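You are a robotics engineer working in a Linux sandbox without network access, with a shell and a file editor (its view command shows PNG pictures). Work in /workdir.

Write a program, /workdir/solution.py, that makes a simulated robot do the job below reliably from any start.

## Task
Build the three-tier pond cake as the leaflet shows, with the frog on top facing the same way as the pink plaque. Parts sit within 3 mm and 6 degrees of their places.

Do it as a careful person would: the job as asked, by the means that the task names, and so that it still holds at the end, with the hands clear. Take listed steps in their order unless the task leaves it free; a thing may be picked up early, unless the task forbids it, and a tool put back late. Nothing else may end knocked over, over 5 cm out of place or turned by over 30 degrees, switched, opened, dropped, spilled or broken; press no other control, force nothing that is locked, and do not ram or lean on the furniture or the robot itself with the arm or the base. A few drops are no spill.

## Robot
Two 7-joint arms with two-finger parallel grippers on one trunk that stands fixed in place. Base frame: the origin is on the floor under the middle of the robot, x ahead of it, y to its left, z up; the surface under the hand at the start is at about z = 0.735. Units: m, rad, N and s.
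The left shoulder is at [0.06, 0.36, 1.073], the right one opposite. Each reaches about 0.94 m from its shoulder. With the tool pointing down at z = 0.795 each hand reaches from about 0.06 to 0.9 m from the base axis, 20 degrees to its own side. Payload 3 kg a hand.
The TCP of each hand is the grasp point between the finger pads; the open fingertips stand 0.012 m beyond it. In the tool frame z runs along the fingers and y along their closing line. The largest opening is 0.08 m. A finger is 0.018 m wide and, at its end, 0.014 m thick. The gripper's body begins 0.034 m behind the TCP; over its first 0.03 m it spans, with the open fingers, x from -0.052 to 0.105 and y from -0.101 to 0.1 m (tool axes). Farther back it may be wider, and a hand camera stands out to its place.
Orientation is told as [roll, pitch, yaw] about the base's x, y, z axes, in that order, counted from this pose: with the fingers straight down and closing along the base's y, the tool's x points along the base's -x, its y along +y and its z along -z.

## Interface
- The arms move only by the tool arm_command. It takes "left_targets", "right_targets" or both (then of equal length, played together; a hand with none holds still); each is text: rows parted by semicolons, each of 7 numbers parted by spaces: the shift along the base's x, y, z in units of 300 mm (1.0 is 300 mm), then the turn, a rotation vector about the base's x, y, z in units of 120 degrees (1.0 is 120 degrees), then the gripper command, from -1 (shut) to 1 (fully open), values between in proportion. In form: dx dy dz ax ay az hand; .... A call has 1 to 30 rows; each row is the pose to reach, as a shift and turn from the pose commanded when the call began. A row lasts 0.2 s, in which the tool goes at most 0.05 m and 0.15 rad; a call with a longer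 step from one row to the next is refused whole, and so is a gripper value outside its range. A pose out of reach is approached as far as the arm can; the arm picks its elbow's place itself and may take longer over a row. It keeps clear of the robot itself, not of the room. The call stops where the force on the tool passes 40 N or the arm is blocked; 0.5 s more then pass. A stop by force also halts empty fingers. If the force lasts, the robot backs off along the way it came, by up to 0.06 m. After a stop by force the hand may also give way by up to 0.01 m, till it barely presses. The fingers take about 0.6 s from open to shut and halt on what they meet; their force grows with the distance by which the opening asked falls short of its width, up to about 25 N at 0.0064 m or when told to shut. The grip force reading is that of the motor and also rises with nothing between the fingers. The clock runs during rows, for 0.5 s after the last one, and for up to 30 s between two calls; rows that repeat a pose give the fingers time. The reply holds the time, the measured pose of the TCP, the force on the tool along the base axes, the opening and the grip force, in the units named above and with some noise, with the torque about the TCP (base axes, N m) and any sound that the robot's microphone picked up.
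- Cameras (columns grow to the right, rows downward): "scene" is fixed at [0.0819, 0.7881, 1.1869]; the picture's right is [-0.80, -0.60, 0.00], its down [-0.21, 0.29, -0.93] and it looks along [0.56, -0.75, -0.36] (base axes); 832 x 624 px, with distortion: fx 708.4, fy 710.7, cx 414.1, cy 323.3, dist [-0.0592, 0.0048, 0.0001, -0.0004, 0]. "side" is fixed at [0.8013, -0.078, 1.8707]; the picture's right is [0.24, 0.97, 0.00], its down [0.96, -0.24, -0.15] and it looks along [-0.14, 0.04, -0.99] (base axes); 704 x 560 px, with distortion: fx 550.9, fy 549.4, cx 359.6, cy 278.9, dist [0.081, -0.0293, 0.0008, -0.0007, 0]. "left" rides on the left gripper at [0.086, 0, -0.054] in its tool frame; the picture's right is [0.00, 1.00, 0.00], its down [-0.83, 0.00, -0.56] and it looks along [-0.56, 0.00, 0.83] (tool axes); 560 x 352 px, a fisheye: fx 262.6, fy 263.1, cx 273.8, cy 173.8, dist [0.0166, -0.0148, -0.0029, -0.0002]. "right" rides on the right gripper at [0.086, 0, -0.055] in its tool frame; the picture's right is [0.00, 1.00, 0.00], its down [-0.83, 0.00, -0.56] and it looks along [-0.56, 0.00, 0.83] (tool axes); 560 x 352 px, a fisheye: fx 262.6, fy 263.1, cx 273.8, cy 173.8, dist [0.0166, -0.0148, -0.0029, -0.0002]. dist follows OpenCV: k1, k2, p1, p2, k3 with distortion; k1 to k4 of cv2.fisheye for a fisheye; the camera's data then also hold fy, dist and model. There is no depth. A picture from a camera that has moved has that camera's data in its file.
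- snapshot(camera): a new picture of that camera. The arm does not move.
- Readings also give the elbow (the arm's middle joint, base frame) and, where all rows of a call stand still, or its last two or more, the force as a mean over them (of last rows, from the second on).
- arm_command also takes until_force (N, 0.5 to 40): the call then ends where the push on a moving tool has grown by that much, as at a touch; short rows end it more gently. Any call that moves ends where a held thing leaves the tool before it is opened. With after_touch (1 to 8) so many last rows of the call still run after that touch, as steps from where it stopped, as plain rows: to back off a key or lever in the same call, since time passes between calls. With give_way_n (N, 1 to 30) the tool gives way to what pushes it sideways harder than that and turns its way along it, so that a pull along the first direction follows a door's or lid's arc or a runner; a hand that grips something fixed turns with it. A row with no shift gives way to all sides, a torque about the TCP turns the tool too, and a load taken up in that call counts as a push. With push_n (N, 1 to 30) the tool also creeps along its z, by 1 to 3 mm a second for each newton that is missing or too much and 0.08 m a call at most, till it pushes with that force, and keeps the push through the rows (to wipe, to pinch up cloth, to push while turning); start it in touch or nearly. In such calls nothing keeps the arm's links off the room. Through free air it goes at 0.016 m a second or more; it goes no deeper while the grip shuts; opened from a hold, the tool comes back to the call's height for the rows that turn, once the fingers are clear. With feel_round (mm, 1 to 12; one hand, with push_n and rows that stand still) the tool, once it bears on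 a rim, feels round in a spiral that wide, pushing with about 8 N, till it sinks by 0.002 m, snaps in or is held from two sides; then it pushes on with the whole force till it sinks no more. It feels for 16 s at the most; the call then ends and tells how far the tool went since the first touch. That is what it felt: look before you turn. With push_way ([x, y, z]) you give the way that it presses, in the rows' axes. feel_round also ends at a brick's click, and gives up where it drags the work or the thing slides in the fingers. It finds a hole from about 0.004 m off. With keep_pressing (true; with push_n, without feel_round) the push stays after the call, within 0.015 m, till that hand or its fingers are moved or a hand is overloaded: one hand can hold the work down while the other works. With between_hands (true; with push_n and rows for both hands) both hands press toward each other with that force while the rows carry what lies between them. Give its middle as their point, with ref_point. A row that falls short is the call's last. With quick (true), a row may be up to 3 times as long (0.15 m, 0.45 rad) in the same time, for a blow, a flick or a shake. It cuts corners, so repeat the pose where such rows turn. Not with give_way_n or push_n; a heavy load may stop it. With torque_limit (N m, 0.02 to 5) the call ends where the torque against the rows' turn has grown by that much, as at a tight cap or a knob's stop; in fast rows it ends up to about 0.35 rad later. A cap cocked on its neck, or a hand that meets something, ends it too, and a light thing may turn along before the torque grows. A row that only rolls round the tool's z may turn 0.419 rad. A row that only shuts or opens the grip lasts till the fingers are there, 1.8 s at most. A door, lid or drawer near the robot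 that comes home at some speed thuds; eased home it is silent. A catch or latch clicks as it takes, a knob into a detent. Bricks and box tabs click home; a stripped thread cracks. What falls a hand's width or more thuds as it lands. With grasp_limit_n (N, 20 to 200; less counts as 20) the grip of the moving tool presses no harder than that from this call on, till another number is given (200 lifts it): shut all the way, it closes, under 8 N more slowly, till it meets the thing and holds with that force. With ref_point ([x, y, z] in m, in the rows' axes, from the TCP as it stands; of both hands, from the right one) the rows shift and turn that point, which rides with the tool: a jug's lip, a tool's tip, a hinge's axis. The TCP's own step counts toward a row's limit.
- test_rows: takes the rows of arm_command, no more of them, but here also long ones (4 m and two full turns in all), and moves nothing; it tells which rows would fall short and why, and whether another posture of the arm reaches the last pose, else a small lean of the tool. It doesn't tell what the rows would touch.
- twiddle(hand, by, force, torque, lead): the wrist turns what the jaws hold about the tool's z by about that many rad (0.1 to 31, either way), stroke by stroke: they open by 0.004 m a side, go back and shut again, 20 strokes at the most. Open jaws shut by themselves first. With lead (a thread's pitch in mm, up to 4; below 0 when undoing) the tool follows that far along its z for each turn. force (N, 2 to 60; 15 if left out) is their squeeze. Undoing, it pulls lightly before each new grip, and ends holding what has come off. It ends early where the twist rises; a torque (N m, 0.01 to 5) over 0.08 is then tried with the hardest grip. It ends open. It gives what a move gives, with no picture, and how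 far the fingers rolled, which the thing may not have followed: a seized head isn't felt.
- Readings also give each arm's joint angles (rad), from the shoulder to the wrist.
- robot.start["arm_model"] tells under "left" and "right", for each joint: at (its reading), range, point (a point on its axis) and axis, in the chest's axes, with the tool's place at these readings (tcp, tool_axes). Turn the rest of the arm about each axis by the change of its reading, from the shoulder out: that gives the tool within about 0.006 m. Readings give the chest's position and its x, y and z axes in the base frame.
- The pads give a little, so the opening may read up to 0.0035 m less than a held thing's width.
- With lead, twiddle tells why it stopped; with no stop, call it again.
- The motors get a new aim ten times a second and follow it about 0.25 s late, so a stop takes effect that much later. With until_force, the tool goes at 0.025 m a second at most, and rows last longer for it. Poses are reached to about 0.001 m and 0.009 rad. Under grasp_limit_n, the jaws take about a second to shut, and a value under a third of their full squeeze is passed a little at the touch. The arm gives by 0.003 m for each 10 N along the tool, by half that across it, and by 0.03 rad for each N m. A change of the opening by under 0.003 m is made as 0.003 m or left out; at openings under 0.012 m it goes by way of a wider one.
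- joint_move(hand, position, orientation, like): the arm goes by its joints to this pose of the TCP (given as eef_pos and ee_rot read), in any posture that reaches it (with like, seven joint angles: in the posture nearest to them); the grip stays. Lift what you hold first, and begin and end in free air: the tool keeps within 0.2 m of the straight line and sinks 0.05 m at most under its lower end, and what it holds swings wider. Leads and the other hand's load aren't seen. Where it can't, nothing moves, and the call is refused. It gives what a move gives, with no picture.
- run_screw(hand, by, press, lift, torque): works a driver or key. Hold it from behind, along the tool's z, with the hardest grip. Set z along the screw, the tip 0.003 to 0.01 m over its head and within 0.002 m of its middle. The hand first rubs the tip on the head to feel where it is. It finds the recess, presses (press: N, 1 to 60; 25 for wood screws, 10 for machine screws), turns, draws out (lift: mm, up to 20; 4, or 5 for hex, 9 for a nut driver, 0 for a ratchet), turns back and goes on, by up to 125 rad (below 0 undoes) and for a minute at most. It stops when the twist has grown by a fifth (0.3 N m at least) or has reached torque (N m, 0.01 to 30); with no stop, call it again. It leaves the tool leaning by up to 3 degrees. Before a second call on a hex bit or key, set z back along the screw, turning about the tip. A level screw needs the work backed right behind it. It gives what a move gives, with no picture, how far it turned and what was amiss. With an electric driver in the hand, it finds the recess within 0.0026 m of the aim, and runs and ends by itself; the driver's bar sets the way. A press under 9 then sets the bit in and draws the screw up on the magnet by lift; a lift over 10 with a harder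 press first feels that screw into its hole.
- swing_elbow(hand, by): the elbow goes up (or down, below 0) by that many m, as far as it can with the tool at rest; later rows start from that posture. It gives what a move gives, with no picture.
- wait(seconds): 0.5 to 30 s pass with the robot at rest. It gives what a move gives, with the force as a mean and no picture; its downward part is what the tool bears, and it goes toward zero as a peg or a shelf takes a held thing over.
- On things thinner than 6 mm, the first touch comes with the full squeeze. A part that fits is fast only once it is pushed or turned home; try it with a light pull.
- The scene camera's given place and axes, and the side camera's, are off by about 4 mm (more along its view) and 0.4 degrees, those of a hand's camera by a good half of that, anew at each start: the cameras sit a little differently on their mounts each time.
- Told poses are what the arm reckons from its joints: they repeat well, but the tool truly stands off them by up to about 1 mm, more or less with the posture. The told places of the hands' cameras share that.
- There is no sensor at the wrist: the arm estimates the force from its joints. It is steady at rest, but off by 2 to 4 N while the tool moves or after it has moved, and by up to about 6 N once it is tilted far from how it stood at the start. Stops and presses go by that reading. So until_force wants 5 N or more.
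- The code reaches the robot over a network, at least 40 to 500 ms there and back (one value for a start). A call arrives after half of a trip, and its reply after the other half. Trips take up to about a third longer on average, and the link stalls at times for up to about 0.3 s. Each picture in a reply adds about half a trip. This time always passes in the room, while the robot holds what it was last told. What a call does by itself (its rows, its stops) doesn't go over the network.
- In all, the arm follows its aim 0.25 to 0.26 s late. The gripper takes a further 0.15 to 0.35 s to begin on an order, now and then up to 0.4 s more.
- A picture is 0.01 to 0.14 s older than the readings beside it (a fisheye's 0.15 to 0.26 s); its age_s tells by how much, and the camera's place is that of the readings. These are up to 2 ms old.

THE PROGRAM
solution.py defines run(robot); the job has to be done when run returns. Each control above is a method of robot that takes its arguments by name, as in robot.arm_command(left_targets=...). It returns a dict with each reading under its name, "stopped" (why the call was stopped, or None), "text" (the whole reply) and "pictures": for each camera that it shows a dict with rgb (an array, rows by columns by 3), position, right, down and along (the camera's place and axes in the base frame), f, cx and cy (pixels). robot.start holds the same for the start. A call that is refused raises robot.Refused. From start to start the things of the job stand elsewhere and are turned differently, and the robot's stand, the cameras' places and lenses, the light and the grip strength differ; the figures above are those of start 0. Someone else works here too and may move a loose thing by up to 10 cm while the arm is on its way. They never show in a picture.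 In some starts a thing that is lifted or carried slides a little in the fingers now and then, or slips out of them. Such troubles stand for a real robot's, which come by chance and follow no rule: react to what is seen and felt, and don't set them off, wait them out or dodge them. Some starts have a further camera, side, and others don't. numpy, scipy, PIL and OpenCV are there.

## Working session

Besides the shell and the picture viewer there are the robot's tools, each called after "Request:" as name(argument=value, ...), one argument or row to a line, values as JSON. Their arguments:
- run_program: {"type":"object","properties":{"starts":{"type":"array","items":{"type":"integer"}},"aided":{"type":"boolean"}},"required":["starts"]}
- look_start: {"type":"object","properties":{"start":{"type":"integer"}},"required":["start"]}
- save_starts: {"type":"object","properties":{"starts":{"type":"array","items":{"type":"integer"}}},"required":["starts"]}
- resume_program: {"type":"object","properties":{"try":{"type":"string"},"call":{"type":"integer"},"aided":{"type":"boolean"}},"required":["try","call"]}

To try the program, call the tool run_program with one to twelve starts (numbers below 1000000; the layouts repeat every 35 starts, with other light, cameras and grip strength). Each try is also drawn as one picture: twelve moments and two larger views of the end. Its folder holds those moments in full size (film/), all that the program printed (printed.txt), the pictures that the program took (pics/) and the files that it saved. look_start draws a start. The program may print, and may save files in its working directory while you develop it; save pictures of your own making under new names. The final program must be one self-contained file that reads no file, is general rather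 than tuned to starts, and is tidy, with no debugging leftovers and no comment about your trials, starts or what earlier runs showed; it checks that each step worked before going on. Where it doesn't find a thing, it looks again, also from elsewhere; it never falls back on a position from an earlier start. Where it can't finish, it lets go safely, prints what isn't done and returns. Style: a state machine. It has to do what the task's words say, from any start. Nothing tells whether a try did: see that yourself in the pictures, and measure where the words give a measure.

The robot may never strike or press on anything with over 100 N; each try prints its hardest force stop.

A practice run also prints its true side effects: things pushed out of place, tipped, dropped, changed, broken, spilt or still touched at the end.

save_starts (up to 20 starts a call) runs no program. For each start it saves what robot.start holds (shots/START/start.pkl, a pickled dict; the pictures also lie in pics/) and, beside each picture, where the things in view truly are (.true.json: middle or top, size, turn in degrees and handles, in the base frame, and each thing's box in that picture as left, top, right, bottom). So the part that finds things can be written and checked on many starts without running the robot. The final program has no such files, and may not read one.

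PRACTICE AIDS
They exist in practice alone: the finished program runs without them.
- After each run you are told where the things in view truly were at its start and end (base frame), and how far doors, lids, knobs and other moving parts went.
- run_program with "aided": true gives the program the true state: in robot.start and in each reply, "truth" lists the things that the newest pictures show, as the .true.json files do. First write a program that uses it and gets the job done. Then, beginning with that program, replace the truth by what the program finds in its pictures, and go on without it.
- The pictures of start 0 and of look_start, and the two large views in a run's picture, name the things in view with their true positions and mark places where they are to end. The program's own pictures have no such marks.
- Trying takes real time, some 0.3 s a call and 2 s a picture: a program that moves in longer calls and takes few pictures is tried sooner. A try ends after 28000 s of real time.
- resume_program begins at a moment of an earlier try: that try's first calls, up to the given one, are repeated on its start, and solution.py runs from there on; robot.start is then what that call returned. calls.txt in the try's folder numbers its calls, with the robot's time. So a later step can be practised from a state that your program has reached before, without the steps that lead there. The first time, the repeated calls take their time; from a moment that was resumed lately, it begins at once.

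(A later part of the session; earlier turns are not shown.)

```bash
cd /workdir; cat src/i_job.py
```

```text
# ---------------------------------------------------------------- the job

# Where the hands look from at first, and where they look from next if that doesn't show all.
OVERVIEWS = (((0.42, 0.26), (0.42, -0.33)), ((0.56, 0.14), (0.56, -0.22)), ((0.36, 0.14), (0.36, -0.22)))
# The rounds of a search: the rows and columns of its raster over the table, and the distance to look from.
SEARCHES = ((2, 4, 0.27), (6, 12, 0.24), (7, 14, 0.16))
# Where to try again when a pin has met the rim: millimetres along and across the camera's view.
PECKS = ((0, 0), (0, 0), (-2, 0), (2, 0), (-4, 0), (0, 2), (0, -2), (4, 0),
         (-2.5, 2.5), (-2.5, -2.5), (2.5, 2.5), (2.5, -2.5))
# The middle tier has four feet, so that its turn (in degrees) is tried as well.
TIER_PECKS = ((0, 0, 0), *((*at, spin) for at in PECKS[1:4] + PECKS[5:7] for spin in (0, -2.5, 2.5)),
              (0, 0, -5), (0, 0, 5))
# A camera less than this far over a thing shows neither its holes nor how far away it is.
GRAZING = 0.025
MOST_SETBACKS, MOST_PLANS = 25, 120


class Job:
    """The state machine. Each state is a method that returns the next one."""

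    def __init__(self, robot):
        self.robot = robot
        self.arms = {hand: Arm(robot, hand) for hand in HANDS}
        self.arm = self.arms["left"]
        self.world = self.move = None
        self.grip = None         # a held part's pose in the tool's frame
        self.firm = None         # the direction in which that pose is sure
        self.clues = []          # where parts were last known to be before they went missing
        self.plans = self.setbacks = self.setbacks_in_a_row = self.pecks = 0

    def run(self):
        state = self.orient
        while state:
            try:
                state = state()
            except (Trouble, ValueError, self.robot.Refused) as trouble:
                print(f"Setback: {trouble}")
                self.setbacks += 1
                self.setbacks_in_a_row += 1
                state = self.recover if self.setbacks <= MOST_SETBACKS + 3 else self.report

    # ---- what the states have in common

    @property
    def planner(self):
        return Planner(self.world, self.arms, np.random.default_rng(self.setbacks), 0.6 * self.setbacks_in_a_row)

    def travel(self, hand, goal, terrain, opening=None):
        """Parks the other arm, then takes this one up, across and down to the goal."""
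        if not self.arms[OTHER[hand]].at(PARKED[OTHER[hand]], 0.02, 0.2):
            self._follow_route(OTHER[hand], PARKED[OTHER[hand]], terrain, None)
        self._follow_route(hand, goal, terrain, opening)

    def _follow_route(self, hand, goal, terrain, opening):
        arm = self.arm = self.arms[hand]
        loaded = self.grip is not None and hand == self.move.hand
        load = apply(self.grip, self.move.part.kind.shape.hull) if loaded else np.zeros((0, 3))
        opening = None if loaded else opening
        if not arm.at(goal, 0.01, 0.2):
            start, angles = Space(hand, terrain).route(arm.tool, goal, max(arm.opening, opening or 0), load,
                                                       low=loaded and self.move.part.kind.topples)
            arm.go(start)
            for leg in zip(angles, angles[1:]):
                arm.swing(*leg)
        if opening and abs(opening - arm.asked) > 1 * MM:
            arm.set_jaws(opening)
        arm.go(goal)

    def look_at(self, point, distance, but=(), **wishes):
        """A list with a new view of the point from about this distance; empty if no camera gets there."""
        terrain = self.world.terrain_unseen(self.carried)
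        found = self.planner.viewpoint(point, distance, terrain, self.world.terrain([*but, *self.carried]), **wishes)
        if not found:
            return []
        try:
            self.travel(*found, terrain, WIDE)
        except NoWay:
            return []
        return [self.arm.look()]

    def checked(self, view):
        """The view, provided that it shows the cake where it is known to be."""
        if view.eye[2] > self.world.rim(self.world.seats[0]) + GRAZING and self.world.lacks(view, self.world.cake):
            raise Trouble("the cake is not where it was")
        return view

    @property
    def carried(self):
        return [] if self.grip is None else [self.move.part]

    def lose(self, part):
        print(f"The {part.kind.name} is not where it should be.")
        self.clues.append(part.middle)
        self.setbacks_in_a_row += 1
        self.world.forget(part)
        return self.survey

    def held(self):
        """The held part, at its present pose."""
        self.move.part.pose = self.arm.tool @ self.grip
        if self.arm.opening < 0.3 * self.move.part.kind.width:
            raise Trouble(f"the {self.move.part.kind.name} has slipped out")
        return self.move.part

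    def over_seat(self, height):
        """The tool frame that holds the part's foot so high over the rim of its seat."""
        goal = self.world.in_seat(self.move.seat, self.move.place @ self.grip)
        return shifted(goal @ np.linalg.inv(self.grip), UP * (self.move.part.kind.pin + height))

    # ---- finding things

    def orient(self):
        """Finds the cake, the racks and the leaflet from high up."""
        views = []
        for places in OVERVIEWS:
            for arm, (x, y) in zip(self.arms.values(), places):
                arm.jump(angles_for(arm.hand, frame((x, y, 1.12), tool_axes(0, 0)))[0])
                views.append(arm.look())
            cake = find_cake(views)
            racks = cake and find_fixture(views, RACKS, cake.pose[:3, 3] + (0, -0.285, 0), [0], 0.05)
            leaflet = racks and find_fixture(views, LEAFLET, racks.pose[:3, 3] + (0.19, 0.03, 0),
                                             np.arange(-20, 21, 4) * DEG, 0.05)
            if leaflet:
                self.world = World(cake, racks, leaflet)
                return self.calibrate
        raise Trouble("the cake, the racks and the leaflet are not all in sight")

    def calibrate(self):
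        """Looks at the cake from three sides with each hand, which tells how it stands and how the camera sits."""
        cake = self.world.cake
        for hand, arm in self.arms.items():
            views = [view for yaw in SIDE[hand] * np.array([60, -30, -130]) * DEG
                     for view in self.look_at(cake.pose[:3, 3] + UP * 0.075, 0.175, hands=[hand], yaw=yaw)]
            if len(views) > 1:
                cake.pose, mount = calibrate(views, CAKE.shape, turn_cake(views, cake.pose))
            if len(views) < 2 or any(judge([view], CAKE.shape, cake.pose).quality < CAKE.least for view in views):
                self.world = None
                raise Trouble("the close views of the cake don't agree")
            arm.camera = arm.camera @ mount
        return self.survey

    def survey(self):
        """Looks for the missing parts: first where they were last, then ever more closely all over the table."""
        world, views = self.world, []
        clues = [np.r_[clue[:2], world.floor().top(clue)] for clue in self.clues]
        rounds = [(clues, 0.22)] * bool(clues) + [(world.raster(rows, columns), far) for rows, columns, far in SEARCHES]
        for index, (points, distance) in enumerate(rounds):
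            if not any(map(world.missing, PARTS)):
                break
            for point in points:
                if not world.clear_views(views, point, 1.2 * distance if len(points) > 10 else 0.8 * distance):
                    views += map(self.checked, self.look_at(point + UP * 0.02, distance))
            if views and not world.parts:
                world.refit_fixtures(views)
            for part in world.loose(*PARTS) if points is clues else ():
                if any(world.lacks(view, part) for view in views):
                    world.forget(part)
            for examine, kind in itertools.product((self._examine, self._examine_propped)[:index + 1], PARTS):
                for spot in world.spots(views, kind) if world.missing(kind) else ():
                    if world.missing(kind) and not world.taken(spot) and (part := examine(views, kind, spot)):
                        world.parts.append(part)
        self.clues = []
        return self.plan

    def _look_closely(self, kind, spot, yaw):
        return self.look_at(spot + UP * 0.025, 0.13 if kind.topples else 0.2, yaw=yaw)

    def _examine(self, views, kind, spot):
        """The part at a spot, or None. A doubtful match counts if a close look from another side bears it out."""
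        world, first, yaw = self.world, None, None
        for view in world.clear_views(views, spot, kind.sight, kind.grip)[:1]:
            match = world.identify([view], kind, spot)
            if match.quality < 0.55 * kind.least:
                return None
            spot = np.r_[Thing(kind, match.pose).middle[:2], spot[2]]
            match = max(match, world.identify([view], kind, spot), key=lambda match: match.quality)
            first, yaw = Thing(kind, match.pose), yaw_of(view.tool) + np.pi / 2
            if match.quality > 1.25 * kind.least:
                return first
        for view in self._look_closely(kind, spot, yaw):
            views.append(view)
            match = world.identify([view], kind, spot)
            if match.quality > kind.least:
                second = Thing(kind, match.pose)
                if match.quality > 1.25 * kind.least or first and alike(second, first, 4 * MM, 15 * DEG):
                    return second
        return None

    def _examine_propped(self, views, kind, spot):
        """The part that leans on something at a spot, or None. Only views from several sides tell how it leans."""
        for look in range(3):
            near = self.world.clear_views(views, spot, kind.sight, kind.grip)[:3]
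            if near:
                match = self.world.identify(near, kind, spot, propped=True)
                if match.quality < 0.55 * kind.least:
                    break
                if look and len(near) > 1 and match.quality > kind.least:
                    return Thing(kind, match.pose)
                spot = np.r_[Thing(kind, match.pose).middle[:2], spot[2]]
            if look < 2:
                views += self._look_closely(kind, spot, yaw_of(self.arm.tool) + np.pi / 2)
        return None

    # ---- moving one part

    def plan(self):
        seats = self.world.open_seats()
        self.plans += 1
        if not seats:
            return self.inspect if self.setbacks_in_a_row < 2 else self.finish
        usual, tight = self.planner, replace(self.planner, palm_gap=LEAST_PALM_GAP)
        self.move = self.plans < MOST_PLANS and (usual.rescue() or usual.next_move(seats) or tight.next_move(seats))
        if not self.move:
            print(f"Step {seats[0].step} can't be done: a part is missing or can't be got at.")
            return self.finish
        return self.approach

    def approach(self):
        """Goes over the part and sees that it and its neighbours still lie as planned."""
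        world, move, part = self.world, self.move, self.move.part
        self.travel(move.hand, shifted(move.pick, UP * HOVER), world.terrain(), move.opening)
        view, planned = self.checked(self.arm.look()), Thing(part.kind, part.pose)
        for other in () if self.setbacks_in_a_row else world.loose(*PARTS):
            if other is not part and gap(other.middle, part.middle) < 0.13 and world.lacks(view, other):
                return self.lose(other)
        views = [view] if world.shows(view, part) else self.look_at(part.middle, 0.15, but=[part])
        match = views and world.find_again(views[0], part)
        if not match or match.quality < 0.8 * part.kind.least:
            return self.lose(part)
        part.pose = match.pose
        if not alike(part, planned, 5 * MM, 10 * DEG):
            return self.plan
        move.pick = follow(move.pick, planned, part)
        return self.grasp

    def grasp(self):
        """Lowers the open jaws round the part, looks once more and shuts them."""
        world, arm, move, part = self.world, self.arms[self.move.hand], self.move, self.move.part
        self.travel(move.hand, shifted(move.pick, UP * HOVER), world.terrain(), move.opening)
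        if not arm.feel_to(move.pick, 9, 5 * MM):
            raise Trouble(f"the hand met something on its way down to the {part.kind.name}")
        arm.settle(move.pick)
        view = arm.look()
        if view.eye[2] > part.middle[2] + GRAZING and world.shows(view, part):
            match = world.confirm(view, part, 4 * MM)
            seen = Thing(part.kind, match.pose)
            if match.quality < 0.6 * part.kind.least or not alike(seen, part, 6 * MM, 15 * DEG):
                raise Trouble(f"the {part.kind.name} is not between the fingers")
            if not alike(seen, part, 2.5 * MM, 6 * DEG):
                arm.settle(follow(move.pick, part, seen))
                part.pose = seen.pose
        arm.set_jaws(0)
        if arm.opening < 0.3 * part.kind.width or move.seat and abs(arm.opening - part.kind.width) > 6 * MM:
            raise Trouble(f"the jaws did not shut rightly on the {part.kind.name}")
        self.grip, self.firm = np.linalg.inv(arm.tool) @ part.pose, arm.tool[2, :3]
        if move.seat:
            self.grip = centred(self.grip, part.kind)
        return self.carry

    def carry(self):
        """Takes the part over its place: higher than all that sits on the cake, and with the camera over the seat."""
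        world, move = self.world, self.move
        terrain, goal = world.terrain(but=[move.part]), shifted(move.place, UP * 0.02)
        if move.seat:
            rim, eye = world.rim(move.seat), apply(self.over_seat(0), CAMERA[None])[0, 2]
            tallest = terrain.top(world.cake.middle, 0.1) if move.seat.step else rim
            goal = self.over_seat(max(0.022, tallest + 0.01 - rim, rim + 2 * GRAZING - eye))
        self.travel(move.hand, goal, terrain)
        self.held()
        self.pecks = 0
        return self.align if move.seat else self.put_down

    def align(self):
        """Measures the part and its seat in one picture and brings the one just over the other."""
        world, arm, move = self.world, self.arm, self.move
        for _ in range(4):
            view, part = arm.look(), self.held()
            match = find_in_hand(view, part, arm.tool[:3, :3] @ self.firm, world.things(but=[part]))
            if match.quality > 0.7 * part.kind.least:
                part.pose, self.grip = match.pose, np.linalg.inv(arm.tool) @ match.pose
            if view.eye[2] > world.rim(move.seat) + GRAZING and not world.refit(view, world.carrier(move.seat)):
                raise Trouble(f"the {move.seat.carrier.name} is not where it should be")
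            goal = self.over_seat(4 * MM)
            space = Space(move.hand, world.terrain(but=[part]))
            if not space.hand_clear(self.over_seat(-part.kind.pin / 2)[None], move.opening)[0]:
                raise Trouble(f"the {part.kind.name} is held so that the hand would hit the cake")
            if arm.at(goal, 1.5 * MM, 0.03):
                break
            arm.go(at_height(goal, max(goal[2, 3], arm.tool[2, 3] - 0.003)))
            if arm.tool[2, 3] > goal[2, 3] + 3 * MM and not arm.feel_to(goal, 9, 5 * MM):
                raise Trouble(f"the {part.kind.name} met something over its seat")
            arm.settle(goal)
        return self.insert

    def insert(self):
        """Lowers the part by feel. On the rim it lifts it again, for another look or a try close by."""
        arm, move, pin = self.arm, self.move, self.move.part.kind.pin
        pecks = TIER_PECKS if move.part.kind is MIDDLE_TIER else [(*at, 0) for at in PECKS]
        (along, across, spin), seat = pecks[self.pecks], self.world.seat_pose(move.seat)[:3, 3]
        aside = (along * np.cross(arm.tool[:3, 1], UP) + across * arm.tool[:3, 1]) * MM
        nudge = standing(*seat + aside, spin * DEG) @ frame(-seat)
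        arm.settle(nudge @ self.over_seat(3 * MM))
        for _ in range(2):
            arm.feel_to(nudge @ self.over_seat(-pin - 1.5 * MM), 6, 2 * MM)
            left = self.held().pose[2, 3] - seat[2]
            if not 1.5 * MM < left < pin - 2 * MM:
                break
        if left < pin / 2:
            return self.release
        self.pecks += 1
        if abs(left - pin) > 2 * MM:
            self.grip = np.linalg.inv(arm.tool) @ shifted(move.part.pose, UP * (pin - left))
            self.firm = arm.tool[2, :3]
        arm.lift(5 * MM)
        if self.pecks == len(pecks):
            raise Trouble(f"the {move.part.kind.name} does not go into its seat")
        return self.align if self.pecks % 7 == 1 else self.insert

    def put_down(self):
        self.arm.feel_to(self.move.place, 6, 3 * MM)
        return self.release

    def release(self):
        arm, move, part = self.arm, self.move, self.held()
        arm.set_jaws(move.opening)
        self.grip = None
        part.pose = self.world.in_seat(move.seat, part.pose) if move.seat else at_rest(part).pose
        arm.lift(HOVER)
        if move.seat and move.seat.step:
            return self.verify
        part.set_downs += 1
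        return self.plan

    def verify(self):
        """Sees that the part has stayed in its seat."""
        world, seat, part = self.world, self.move.seat, self.move.part
        match = self._seen_seated(self.arm.look(), seat, part)
        if not match or not alike(Thing(part.kind, match.pose), part, SEATED_SHIFT, SEATED_TURN):
            for view in self.look_at(part.middle, 0.15, but=[part], yaw=yaw_of(self.arm.tool) + np.pi / 2):
                match = self._seen_seated(view, seat, part)
        if not match:
            return self.lose(part)
        part.pose = match.pose
        world.open_seats()
        if seat.part is not part:
            raise Trouble(f"the {part.kind.name} does not sit right")
        self.setbacks_in_a_row = 0
        return self.plan

    def _seen_seated(self, view, seat, part):
        world = self.world
        if self.checked(view).eye[2] > world.rim(seat) + GRAZING:
            world.refit(view, world.carrier(seat))
        part.pose = world.in_seat(seat, part.pose)
        match = world.confirm(view, part, 4 * MM)
        return match if match.quality > 0.7 * part.kind.least and match.shown > 0.2 else None

    # ---- trouble, and the end

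    def recover(self):
        """Lifts the hand clear, with the part if it still holds that."""
        arm = self.arm
        arm.rest()
        if not self.world:
            return self.orient
        if self.carried and arm.opening < 0.3 * self.move.part.kind.width:
            self.move.part.pose, self.grip = arm.tool @ self.grip, None
            self.lose(self.move.part)
        if not self.carried and arm.asked == 0:
            arm.set_jaws(self.move.opening)
        arm.lift(np.clip(1.05 - arm.tool[2, 3], 0, 0.06))
        return self.relocate

    def relocate(self):
        """Sees from above where the cake stands now."""
        world, cake = self.world, self.world.cake
        if self.setbacks >= MOST_SETBACKS:
            return self.replan if self.carried else self.finish
        keep_level = any(not part.kind.topples for part in self.carried)
        views, tilts = [], [tilt_of(self.arm.tool)] if keep_level else VIEW_TILTS
        for yaw in (yaw_of(self.arm.tool) + np.pi, yaw_of(self.arm.tool) + np.pi / 2):
            views += self.look_at(cake.middle + UP * 0.1, 0.3, but=world.seated(),
                                  hands=[self.arm.hand], yaw=yaw, tilts=tilts)
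            if self.carried:
                self.held()
            if not views or world.refit(views[0], cake, strictness=1):
                break
        else:
            if not world.find_cake_again(views):
                raise Trouble("the cake is not in sight")
        return self.replan if self.carried else self.survey

    def replan(self):
        """Finds another end for the move: the same seat once more, else a rack's hole, the table or what lies below."""
        world, arm, move, part = self.world, self.arm, self.move, self.held()
        seats = [move.seat] * (bool(move.seat) and move.changes < 1) + world.free_holes(part.kind) * (move.changes < 2)
        self.move = self.planner.onward(move, arm.tool, seats) if move.changes < 5 else None
        if self.move:
            return self.carry
        self.move = replace(move, place=at_height(arm.tool, TABLE_Z + 0.014), seat=None)
        return self.put_down

    def inspect(self):
        """Looks the cake over from two sides, and closely at each part that seems to be gone."""
        world = self.world
        views = [view for hand in HANDS for view in self.look_at(
            world.cake.pose[:3, 3] + UP * 0.17, 0.2, but=world.seated(), hands=[hand], yaw=-SIDE[hand] * 90 * DEG)]
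        for part in world.seated():
            if any(world.lacks(view, part) for view in views):
                if any(world.lacks(view, part) for view in self.look_at(part.middle, 0.15, but=[part])):
                    return self.lose(part)
        return self.finish

    def finish(self):
        if self.world:
            self.travel(self.arm.hand, PARKED[self.arm.hand], self.world.terrain_unseen())
        return self.report

    def report(self):
        if not self.world:
            print("Not done: all steps of the leaflet.")
        elif empty := [f"{seat.kind.name} (step {seat.step})" for seat in self.world.seats if not seat.part]:
            print(f"Not done: {', '.join(empty)}.")
        else:
            print("The pond cake is built.")


def run(robot):
    Job(robot).run()
```

```bash
cd /workdir; cat dev/t_plan.py; cat dev/t_tmp.py; cat dev/build.sh; cat dev/common.py
```

```text
from layouts import *
cv2.setNumThreads(1)
class FakeArm:
    def __init__(s,h): s.hand=h; s.tool=PARKED[h]
    at=Arm.at
def tilt(t): return np.degrees(np.arcsin(-t[2,0]))
def scatter(W,kind,rng,lying):
    ter=W.terrain()
    while True:
        p=W.racks.pose[:3,3]+[rng.uniform(-0.2,0.12),rng.uniform(-0.22,0.3),0]
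        if ter.top(p,0.035)<TABLE_Z+0.001 and np.hypot(*p[:2])<0.92:
            ways=list(resting_poses(kind,p)); w=ways[int(lying)]
            W.parts.append(Thing(kind,w[rng.integers(len(w))])); return
def sim(s,flip,verbose=False):
    W=true_world(s,flip); rng=np.random.default_rng(s+100*flip)
    for k in (PINK_LILY,WHITE_LILY):
        if W.missing(k): scatter(W,k,rng,rng.random()<0.4)
    arms={h:FakeArm(h) for h in HANDS}; notes=[]; t0=time.time(); tr=0; worst=0
    for n in range(40):
        open_=[x for x in W.seats if not x.part]
        if not open_: break
        seats=[x for x in open_ if x.step==open_[0].step]
        m=Planner(W,arms,rng).rescue()
        if m: notes.append('RESCUE step %d'%seats[0].step)
        m=m or Planner(W,arms,rng).next_move(seats)
        if not m:
            m=Planner(W,arms,rng,0,LEAST_PALM_GAP).next_move(seats); notes.append('TIGHT')
        if not m:
            notes.append(f'NOPLAN step {seats[0].step} '+str([(np.round((p.middle-W.cake.pose[:3,3])[:2]*1000),round(p.pose[2,2]),np.round(p.pose[:2,2],1)) for k in {x.kind for x in seats} for p in W.loose(k)])+str([np.round(x.place[:2,3]*1000) for x in seats])); pickle.dump(([(t.kind.name,t.pose) for t in W.things()],[(x.part and W.parts.index(x.part)) for x in W.seats]),open(f'/tmp/stuck{s}.pkl','wb')); break
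        part=m.part; grip=np.linalg.inv(m.pick)@part.pose; arm=arms[m.hand]; o=arms[OTHER[m.hand]]
        t1=time.time()
        try:
            if not o.at(PARKED[o.hand],0.01,0.1): Space(o.hand,W.terrain()).route(o.tool,PARKED[o.hand],0.05,np.zeros((0,3))); o.tool=PARKED[o.hand]
            _,a=Space(m.hand,W.terrain()).route(arm.tool,shifted(m.pick,UP*HOVER),m.opening,np.zeros((0,3)))
            lo,b=Space(m.hand,W.terrain(but=[part])).route(m.pick,shifted(m.place,UP*HOVER),m.opening,apply(grip,part.kind.shape.hull)); verbose and print('   lift',round((lo[2,3]-m.pick[2,3])*1000),np.round((links_at(m.hand,b).tool[:,:3,3]-m.pick[:3,3])*1000).tolist())
            if len(a)>2 or len(b)>3: notes.append(f'via{len(a)}{len(b)}')
        except Trouble as e: notes.append(f'NOROUTE {part.kind.name}'); pickle.dump(([(t.kind.name,t.pose) for t in W.things()],W.things().index(part),m.hand,m.pick,m.place,m.opening,arm.tool,o.tool),open('/tmp/noroute.pkl','wb'))
        tr+=time.time()-t1
        arm.tool=shifted(m.place,UP*HOVER)
        line=f'{part.kind.name} ax{part.pose[2,2]:.0f} {m.hand[0]} t{tilt(m.pick):.0f}/{tilt(m.place):.0f} c{m.cost:.1f}'+(' TABLE' if not m.seat else '' if m.seat.step else ' RACK')
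        if verbose: print(line,np.round(part.middle*1000),np.round(m.place[:3,3]*1000))
        if not m.seat or m.cost>2.5 or not part.upright: notes.append(line)
        part.pose=m.place@grip
        if m.seat: m.seat.part=part
        else: part.pose=at_rest(part).pose; part.set_downs+=1
    print(s,flip,f'{n} moves {time.time()-t0:.0f}s (routes {tr:.0f})','; '.join(notes)[:int(os.environ.get('N',420))],flush=True)
def main():
    a=sys.argv[1:]
    for s in [int(x) for x in a[1:]]: sim(s,int(a[0]),len(a)==2)
def stuck(s):
    T,S=pickle.load(open(f'/tmp/stuck{s}.pkl','rb')); K={k.name:k for k in PARTS+(CAKE,RACKS,LEAFLET)}
    T=[Thing(K[n],p) for n,p in T]; W=World(*T[:3]); W.parts=T[3:]
    for x,i in zip(W.seats,S): x.part=None if i is None else W.parts[i]
    o=[x for x in W.seats if not x.part]; seats=[x for x in o if x.step==o[0].step]
    return W,seats,[p for k in {x.kind for x in seats} for p in W.loose(k)]
def why(W,part,hands=HANDS):
    for h in hands:
        sp=Space(h,W.terrain(but=[part]),part); out={}
        def rate(tools,opening,watched=None):
            a,f=angles_for(h,tools); arm=sp._arm_clear(a)
            fi=sp.others.under(apply(tools,fingers(opening)),0.002,0.0012); cu=sp.terrain.under(apply(tools,CUFF),0.014,0.008); pa=sp.terrain.under(apply(tools,PALM),0.006,0.003)
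            r,f2=angles_for(h,shifted(tools,UP*0.12)); f2&=abs(r-a).max(1)<0.9
            ch=np.select([~f,~fi,~pa,~cu,~arm,~f2],list('-FPCAU'),'o')
            out.setdefault(round(tilt(tools[0])),[]).append(''.join(ch)); return np.full(len(tools),np.inf)
        sp.rate=rate; list(picks(sp,part,SKEWS))
        out=[f'{t:4d} '+('' if part.lying else ' ').join(o) for t,o in out.items()]
        if any(set(o[5:])-set('- ') for o in out): print(h); print('\n'.join(out))
def picture(W,part):
    ter=W.terrain(); h=ter.spread[0]; im=cv2.applyColorMap(np.clip((h-TABLE_Z)*1800,0,255).astype(np.uint8),cv2.COLORMAP_JET)[...,::-1].copy()
    c=((part.middle[:2]-MAP_CORNER)/CELL).astype(int); cv2.circle(im,(int(c[1]),int(c[0])),16,(255,255,255),1)
    return im[50:500,50:700][::-1,::-1]
if __name__=='__main__': main()
from t_plan import *
W=true_world(30); p=[p for p in W.parts if p.kind is PILLAR and abs(p.middle[0]-0.878)<0.01][0]
for h in HANDS:
  sp=Space(h,W.terrain(but=[p]),p)
  for z,short in ((0.045,0),(0.0525,0.006)):
    print(h,z)
    for t in range(-63,46,6):
        tools=frame(p.pose[:3,3]+UP*z,tool_axes(np.arange(0,360,3)*DEG,t*DEG))@frame(-UP*short); opening=0.026
        a,f=angles_for(h,tools); arm=sp._arm_clear(a)
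        fi=sp.others.under(apply(tools,fingers(opening)),0.002,0.0022); cu=sp.terrain.under(apply(tools,CUFF),0.014,0.008); pa=sp.terrain.under(apply(tools,PALM),0.006,0.003)
        r,f2=angles_for(h,shifted(tools,UP*0.12)); f2&=abs(r-a).max(1)<0.9; f2&=sp._arm_clear(r)
        s=''.join(np.select([~f,~fi,~pa,~cu,~arm,~f2],list('-FPCAU'),'o'))
        if set(s)-set('-'): print(f'{t:4d}',s)
#!/bin/bash
# usage: build.sh [extra files]; writes solution.py = src + extras + recorder
cd /workdir; cat src/*.py "$@" dev/recorder.py > solution.py; python -m py_compile solution.py && wc -l solution.py
import sys, glob, json, pickle, time
sys.path.insert(0,'/workdir/dev')
from PIL import Image
def _src(names):
    return ''.join(open(f).read() for f in sorted(glob.glob(os.environ.get('SRC','/workdir/src')+'/*.py')) if f.split('/')[-1][0] in names)
import os
_f='/tmp/_all%d.py'%os.getpid(); open(_f,'w').write(_src('abcdefghijk'))
exec(compile(open(_f).read(),_f,'exec'))
from cam import start as load_start, truth as load_truth
def tool_of(r,h): return frame(r[h+'_eef_pos'],Rotation.from_euler('xyz',r[h+'_ee_rot']).as_matrix()@np.diag([-1.,1,-1]))
from types import SimpleNamespace as NS
def fake_view(p,hand,tool,opening,camera):
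    v=View(p,NS(hand=hand,tool=tool,opening=opening,camera=camera)); v.told=v.pose; return v
def told_camera(st,h): return np.linalg.inv(tool_of(st,h))@told_pose(st['pictures'][h])
def start_views(s):
    st=load_start(s)
    return {c:fake_view(st['pictures'][c],c,tool_of(st,c),0.08,told_camera(st,c)) for c in HANDS}
def sheet(ims,out,cols,scale=1):
    h=max(i.shape[0] for i in ims);w=max(i.shape[1] for i in ims); rows=-(-len(ims)//cols)
    W=np.zeros((rows*h,cols*w,3),np.uint8)
    for k,i in enumerate(ims):
        if i.ndim==2: i=np.dstack([i]*3)
        W[k//cols*h:k//cols*h+i.shape[0],k%cols*w:k%cols*w+i.shape[1]]=i
    if scale!=1: W=cv2.resize(W,None,fx=scale,fy=scale,interpolation=cv2.INTER_AREA if scale<1 else cv2.INTER_CUBIC)
    Image.fromarray(W).save('/workdir/pics/'+out)
def load_run(run):
    """list of (tag, view, truth, hand) for the snapshots of a recorded run, and the log"""
    d=f'/workdir/runs/{run}'; L=pickle.load(open(d+'/log.pkl','rb'))
    files=[f for f in sorted(glob.glob(d+'/pics/*.png'),key=lambda f:int(f.split('/')[-1].split('_')[0]) if f.split('/')[-1][0].isdigit() else -1) if f.split('/')[-1][0].isdigit() and not f.split('/')[-1].startswith('000')]
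    out=[]; last=L[0][2]; k=0
    for i,(n,kw,r,tag) in enumerate(L):
        if 'left_eef_pos' in r: last=r
        if n=='snapshot':
            c=kw['camera']; f=files[k]; k+=1; assert f.endswith(c+'.png'),(f,c)
            p=dict(r['pictures'][c]); p['rgb']=np.array(Image.open(f).convert('RGB'))
            if c not in HANDS: continue
            v=fake_view(p,c,tool_of(last,c),last[c+'_opening'],told_camera(L[0][2],c))
            v.picture=p; v.call=i; v.file=f; v.hand=c; v.tag=tag; v.truth=r.get('truth',[])
            out.append(v)
    return out,L
def crop(v,point,half=60,scale=4,im=None):
    u=v.project(np.array(point,float)); im=v.rgb if im is None else im
    M=np.array([[scale,0,scale*(half-u[0])],[0,scale,scale*(half-u[1])]],float)
    return cv2.warpAffine(im,M,(2*half*scale,2*half*scale),flags=cv2.INTER_CUBIC),M
def draw(v,items,point,half=56,scale=4,gamma=0.8,text=None):
    im,M=crop(v,point,half,scale); im=(255*(im/255)**gamma).astype(np.uint8)
    for it in items:
        t=Trace(v,it[0],it[1]); col=it[2] if len(it)>2 else (255,0,0)
        for u,n,l in zip(t.pixels,t.normals,t.lengths):
            if l<=0: continue
            d=np.array([n[1],-n[0]])*min(l,2)*0.35
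            a,b=[tuple(int(x) for x in np.round((M[:,:2]@q+M[:,2])*16)) for q in (u-d,u+d)]
            cv2.line(im,a,b,col,1,cv2.LINE_AA,4)
    if text: cv2.putText(im,str(text),(3,14),0,0.45,(255,255,0),1,cv2.LINE_AA)
    return im
KINDS={k.name:k for k in PARTS+(CAKE,RACKS,LEAFLET)}
def run_views(run):
    V,L=load_run(run); M=None
    if 'mount' in L[V[-1].call][2].get('state',{}):
        c=L[V[-1].call][2]['state']['things'][0][1]; M=calibrate([v for v in V if v.tag[0]=='calibrate'],CAKE.shape,c)[1]
    for v in V:
        st=v.state=L[v.call][2].get('state')
        if st:
            v.pose=v.told@M[v.hand] if M else v.tool@st['camera']
            if st['things']:
                T=[Thing(KINDS[n],p.copy()) for n,p in st['things']]; v.things=T
                v.part=T[st['part']] if st['part'] not in (None,False) else None
                if v.part and st['grip'] is not None: v.part.pose=v.tool@st['grip']
    return {v.call:v for v in V},L
def world_of(v):
    W=World(*v.things[:3]); W.parts=v.things[3:]; W.open_seats(); return W
def calls(L,a,b):
    for i in range(a,b):
        n,kw,r,tag=L[i]
        if n=='snapshot': print(i,'snap',kw['camera'],tag); continue
        if 'refused' in r: print(i,n,kw,r); continue
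        h=kw.get('hand') or ('left' if 'left_targets' in kw else 'right')
        rows=kw.get(h+'_targets','').split(';')
        print(i,n[:5],tag and tag[0],h[0],len(rows),{k:v for k,v in kw.items() if k in('until_force',)},f"t{r['t']:.1f}",np.round(np.array(r[h+'_eef_pos'])*1000,1),np.round(r[h+'_ee_rot'],3),'F',np.round(r[h+'_ft_force'],1),f"o{r[h+'_opening']*1000:.1f}",r.get('stopped') or '')
```

```bash
cd /workdir/dev; export OPENBLAS_NUM_THREADS=1; python t_plan.py 0 30 | tail -30; python t_tmp.py
```

```text
   lift 100 [[-0.0, -0.0, 100.0], [-144.0, 251.0, 100.0]]
white lily ax-0 l t-6/-0 c7.2 TABLE [ 644. -134.  746.] [493. 121. 751.]
   lift 140 [[-0.0, -0.0, 140.0], [-200.0, -378.0, 140.0]]
pillar ax1 l t29/29 c2.1 [914. 429. 773.] [715.  52. 836.]
   lift 100 [[-0.0, -0.0, 100.0], [136.0, -223.0, 101.0]]
pillar ax1 l t-12/-12 c0.2 [518. 214. 773.] [654.  -9. 836.]
   lift 140 [[-0.0, -0.0, 140.0], [39.0, -330.0, 140.0]]
pillar ax1 l t-0/-0 c0.0 [675. 320. 773.] [715.  -9. 836.]
30 0 4 moves 7s (routes 0) RESCUE step 2; white lily ax-0 l t-6/-0 c7.2 TABLE; TIGHT; NOPLAN step 2 [(array([194.,  -4.]), 1, array([0., 0.]))][array([ 30., -30.])]
left 0.045
 -51 ----------------------------------------------------PP------------------------------------------------------------------
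 -45 ---------------------------------------------------PPPPP----------------------------------------------------------------
 -39 ---------------------------------------------------PPPP-----------------------------------------------------------------
  39 ---------------------------------------------------------------------------------------------------------------PPPP-----
  45 --------------------------------------------------------------------------------------------------------------PPPPPP----
left 0.0525
 -63 -----------------------------------------PPPPP------PP--------PPP-------------------------------------------------------
 -57 -----------------------------------------PPPPP--------------PPPP--------------------------------------------------------
 -51 ------------------------------------------PPPP-------P------PPPP--------------------------------------------------------
 -45 ----------------------------------------------------PPP----PPPP---------------------------------------------------------
 -39 ---------------------------------------------------PPPPPPPPPP-----------------------------------------------------------
  39 P--------------------------------------------------------------------------------------------------------PPPPPPPPPPPPPPP
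  45 PPP----------------------------------------------------------------------------------------------------PPPP---PPPPP----P
right 0.045
right 0.0525
```

```bash
cd /workdir; cat src/a_base.py src/f_arm.py
```

```text
"""Builds the three-tier pond cake of the leaflet with two arms and their hand cameras."""
import itertools
from collections import namedtuple
from dataclasses import dataclass, replace
from functools import cached_property, lru_cache

import cv2
import numpy as np
from scipy import ndimage
from scipy.linalg import expm
from scipy.optimize import linear_sum_assignment
from scipy.spatial.transform import Rotation

MM = 0.001
DEG = np.pi / 180
UP = np.array([0.0, 0.0, 1.0])
TABLE_Z = 0.735
HANDS = ("left", "right")


class Trouble(Exception):
    """A step did not work out."""


class NoWay(Trouble):
    """An arm has no free way to its goal."""


# ---------------------------------------------------------------- geometry

def unit(v):
    return v / (np.linalg.norm(v, axis=-1, keepdims=True) + 1e-12)


def dot(a, b):
    return (a * b).sum(-1)


def turn(vector):
    return Rotation.from_rotvec(vector).as_matrix()


def euler(order, *angles):
    """Rotations about the turning axes, in this order, for arrays of angles."""
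    angles = np.stack(np.broadcast_arrays(*angles), -1)
    return Rotation.from_euler(order, angles.reshape(-1, len(order))).as_matrix().reshape(angles.shape[:-1] + (3, 3))


def heading(angle):
    """The level unit vector(s) at this angle from the base's x."""
    return np.stack([np.cos(angle), np.sin(angle), np.zeros_like(angle)], -1)


def wrap(angle):
    return (angle + np.pi) % (2 * np.pi) - np.pi


def frame(position=(0, 0, 0), rotation=np.eye(3)):
    """A pose, or an array of them, as 4 x 4 matrices."""
    f = np.zeros(np.broadcast_shapes(np.shape(position)[:-1], rotation.shape[:-2]) + (4, 4))
    f[..., :3, :3], f[..., :3, 3], f[..., 3, 3] = rotation, position, 1
    return f


def standing(x, y, z, yaw=0.0):
    return frame((x, y, z), turn(UP * yaw))


def apply(f, points):
    """The points (n x 3) of a frame, or of each of an array of frames, in the frame's parent."""
    return points @ np.swapaxes(f[..., :3, :3], -1, -2) + f[..., None, :3, 3]


def shifted(f, shift):
    return frame(f[..., :3, 3] + shift, f[..., :3, :3])


def spun(f, angles):
    """The frame turned about its own z by each of the angles."""
    return f @ frame(rotation=euler("Z", angles))


def at_height(f, z):
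    return shifted(f, UP * (z - f[2, 3]))


def bearing_of(direction):
    return np.arctan2(direction[1], direction[0])


def yaw_of(f):
    return bearing_of(f[:3, 0])


def tilt_of(tool):
    return np.arctan2(-tool[2, 0], -tool[2, 2])


def gap(a, b):
    """The level distance between two points."""
    return float(np.hypot(a[0] - b[0], a[1] - b[1]))


def grid(*axes):
    return np.stack(np.meshgrid(*axes, indexing="ij"), -1)


def tool_axes(yaw, tilt, roll=0.0):
    """The tool's axes. At yaw 0 the camera is on the robot's side; a positive tilt lowers it."""
    return euler("ZYX", yaw, np.negative(tilt), roll) @ np.diag([-1.0, 1.0, -1.0])


# ---------------------------------------------------------------- arms

# An arm is always used with its elbow up. Its six angles are then: the bearing of its plane, the rise of
# the upper arm, the dip of the forearm, and the wrist's roll, bend and twist.
SHOULDERS = {"left": np.array([0.06, 0.36, 1.073]), "right": np.array([0.06, -0.36, 1.073])}
SIDE = {"left": 1, "right": -1}
UPPER_ARM, FOREARM, WRIST_OFFSET, HAND_LENGTH = 0.3266, 0.3928, 0.088, 0.207
UPPER_KINK, FORE_KINK = 14.6 * DEG, 12.1 * DEG
TWIST_RANGE, INWARD_LIMIT = (-3.48, 1.91), 1.17
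HAND_TO_TOOL = np.array([[0.0, 0, 1], [0, 1, 0], [-1, 0, 0]])
WIDE = 0.08
Links = namedtuple("Links", "elbow wrist fore_axes flange tool")


def reach_to(hand, wrist):
    """The first three angles that put the wrist there, and its distance from the shoulder."""
    line = wrist - SHOULDERS[hand]
    stretch = np.linalg.norm(line, axis=-1)
    slope = np.arcsin(line[..., 2] / stretch)
    rise, dip = (np.arccos(np.clip((a * a + stretch ** 2 - b * b) / (2 * a * stretch), -1, 1))
                 for a, b in ((UPPER_ARM, FOREARM), (FOREARM, UPPER_ARM)))
    return np.arctan2(line[..., 1], line[..., 0]), rise + slope, dip - slope, stretch


def angles_for(hand, tools):
    """The arm's angles at these tool frames, and whether it gets there with room to spare."""
    along, across, front = (axis[..., None, :] for axis in np.moveaxis(tools[..., :3, :3] @ HAND_TO_TOOL.T, -1, 0))
    flange = tools[..., None, :3, 3] - HAND_LENGTH * along

    def solve(twist):
        out = front * np.cos(twist)[..., None] - across * np.sin(twist)[..., None]
        hinge = np.cross(out, along)
        bearing, rise, dip, stretch = reach_to(hand, flange - WRIST_OFFSET * out)
        forearm = heading(bearing) * np.cos(dip + FORE_KINK)[..., None] - UP * np.sin(dip + FORE_KINK)[..., None]
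        level = heading(bearing + np.pi / 2)
        roll = np.arctan2(dot(np.cross(level, hinge), forearm), dot(level, hinge))
        bend = np.arctan2(dot(forearm, out), dot(forearm, along))
        return np.stack(np.broadcast_arrays(bearing, rise, dip, roll, bend, twist), -1), dot(forearm, hinge), stretch

    twists = SIDE[hand] * np.linspace(TWIST_RANGE[0] - 0.1, TWIST_RANGE[1] + 0.1, 29)
    angles, skew, _ = solve(twists)
    roots = (skew[..., 1:] * skew[..., :-1] <= 0) & (angles[..., 1:, 4] > -0.6)
    best = np.where(roots, abs(angles[..., 1:, 3]), 9).argmin(-1)[..., None]
    before, after = (abs(np.take_along_axis(skew, best + k, -1)) for k in (0, 1))
    angles, _, stretch = solve(twists[best] + (twists[1] - twists[0]) * before / (before + after + 1e-12))
    angles, stretch = angles[..., 0, :], stretch[..., 0]
    bearing, _, _, roll, bend, twist = np.moveaxis(angles, -1, 0)
    arm_fits = (stretch > 0.23) & (stretch < 0.714) & (-SIDE[hand] * bearing < INWARD_LIMIT)
    wrist_fits = ((bend > -0.4) & (bend < 2.8) & (abs(roll) < np.where(bend > 0.3, 2.3, 0.5))
                  & (SIDE[hand] * twist > TWIST_RANGE[0]) & (SIDE[hand] * twist < TWIST_RANGE[1]))
    return angles, roots.any(-1) & arm_fits & wrist_fits


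def links_at(hand, angles):
    bearing, rise, dip, roll, bend, twist = np.moveaxis(angles, -1, 0)
    elbow = SHOULDERS[hand] + UPPER_ARM * euler("ZY", bearing, -rise)[..., 0]
    wrist = elbow + FOREARM * euler("ZY", bearing, dip)[..., 0]
    fore_axes = euler("ZYX", bearing, dip + FORE_KINK, roll)
    flange = wrist + WRIST_OFFSET * (fore_axes @ euler("Y", bend))[..., 2]
    axes = fore_axes @ euler("YX", bend, -twist) @ HAND_TO_TOOL
    return Links(elbow, wrist, fore_axes, flange, frame(flange + HAND_LENGTH * axes[..., 2], axes))


def joints_of(hand, angles):
    """The robot's seven joint angles for the arm's six."""
    bearing, rise, dip, roll, bend, twist = angles
    side = SIDE[hand]
    return [float(q) for q in (-side * bearing, np.pi / 2 - rise - UPPER_KINK, 0, rise + dip + UPPER_KINK + FORE_KINK,
                               -side * roll, bend, side * twist)]


def told_pose(picture):
    u, _, v = np.linalg.svd(np.array([picture["right"], picture["down"], picture["along"]], float).T)
    return frame(picture["position"], u @ v)


def way_between(first, last):
    """The shift and the rotation vector from one frame to another."""
    return last[:3, 3] - first[:3, 3], Rotation.from_matrix(last[:3, :3] @ first[:3, :3].T).as_rotvec()


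class Arm:
    """An arm with its gripper and its camera. Its rows count from its aim, the pose last commanded."""

    def __init__(self, robot, hand):
        self.robot, self.hand = robot, hand
        self._read(robot.start)
        self.aim, self.asked = self.tool, WIDE
        self.camera = np.linalg.inv(self.tool) @ told_pose(robot.start["pictures"][hand])

    def _read(self, reply):
        roll, pitch, yaw = reply[f"{self.hand}_ee_rot"]
        self.tool = frame(reply[f"{self.hand}_eef_pos"], tool_axes(yaw, -pitch, roll))
        self.opening = reply[f"{self.hand}_opening"]
        self.stopped = reply.get("stopped")
        self.still = True

    def at(self, tool, shift, angle):
        way = way_between(self.tool, tool)
        return np.linalg.norm(way[0]) < shift and np.linalg.norm(way[1]) < angle

    def _rows(self, tool, step=0.04, rest=1, **options):
        """Moves straight to the tool frame; False where the robot stopped on the way."""
        shift, vector = way_between(self.aim, tool)
        count = min(int(max(np.linalg.norm(shift) / step, np.linalg.norm(vector) / 0.12)) + 1, 30 - rest)
        way, jaws = np.r_[shift / 0.3, vector / (120 * DEG)], np.clip(self.asked / 0.04 - 1, -1, 1)
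        rows = (np.r_[way * min(k / count, 1), jaws] for k in range(1, count + rest + 1))
        text = ";".join(" ".join(f"{number:.5f}" for number in row) for row in rows)
        self._read(self.robot.arm_command(**{f"{self.hand}_targets": text}, **options))
        share = np.clip((self.tool - self.aim)[:3, 3] @ shift / (shift @ shift + 1e-12), 0, 1) if self.stopped else 1
        aim = frame(self.aim[:3, 3] + share * shift, turn(share * vector) @ self.aim[:3, :3])
        self.aim = aim if self.at(aim, 3 * MM, 0.03) else self.tool
        return not self.stopped

    def _check(self, tool):
        if self.stopped or not self.at(tool, 0.008, 0.06):
            raise Trouble(f"the {self.hand} arm did not get there: {self.stopped or 'it fell short'}")

    def go(self, tool):
        """Moves straight through free air."""
        if not self.at(tool, 0.001, 0.01):
            self._rows(tool)
            self._check(tool)

    def lift(self, height):
        """Rises straight by this much, or as far as it reaches."""
        if not self._rows(shifted(self.tool, UP * height), 0.015):
            raise Trouble(f"the {self.hand} arm can't rise: {self.stopped}")

    def swing(self, first, last):
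        """Moves its joints evenly from the first angles to the last, in pieces that the robot accepts."""
        tools = links_at(self.hand, np.linspace(first, last, 15)).tool
        path = tools[:, :3, 3]
        if self.at(tools[-1], 0.002, 0.02):
            return
        sag, bulge = path[[0, -1], 2].min() - path[:, 2].min(), abs(path - np.linspace(path[0], path[-1], 15)).max()
        if sag < 0.03 and bulge < 0.12:
            try:
                return self.jump(last)
            except self.robot.Refused:
                if abs(last - first).max() < 0.4:
                    raise
        self.swing(first, (first + last) / 2)
        self.swing((first + last) / 2, last)

    def jump(self, angles):
        """Moves through free air by its joints."""
        tool = links_at(self.hand, angles).tool
        orientation = Rotation.from_matrix(tool[:3, :3] @ tool_axes(0, 0)).as_euler("xyz")
        self._read(self.robot.joint_move(hand=self.hand, position=tool[:3, 3].tolist(),
                                         orientation=orientation.tolist(), like=joints_of(self.hand, angles)))
        self.aim, self.still = tool if self.at(tool, 3 * MM, 0.03) else self.tool, False
        self._check(tool)

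    def settle(self, tool):
        """Moves straight to the tool frame as exactly as it can."""
        if not self.at(tool, 0.5 * MM, 0.008) and self._rows(tool, 0.02) and not self.at(tool, 1.2 * MM, 0.015):
            self.aim = self.tool
            self._rows(tool)
        self._check(tool)

    def feel_to(self, tool, force, step):
        """Moves gently toward the tool frame; False where it met something first."""
        return self._rows(tool, step, rest=0, until_force=force)

    def set_jaws(self, opening):
        self.asked = opening
        self._rows(self.aim, rest=2, grasp_limit_n=20)

    def rest(self):
        self._read(self.robot.wait(seconds=0.5))

    def look(self):
        if not self.still:
            self.rest()
        return View(self.robot.snapshot(camera=self.hand)["pictures"][self.hand], self)
```

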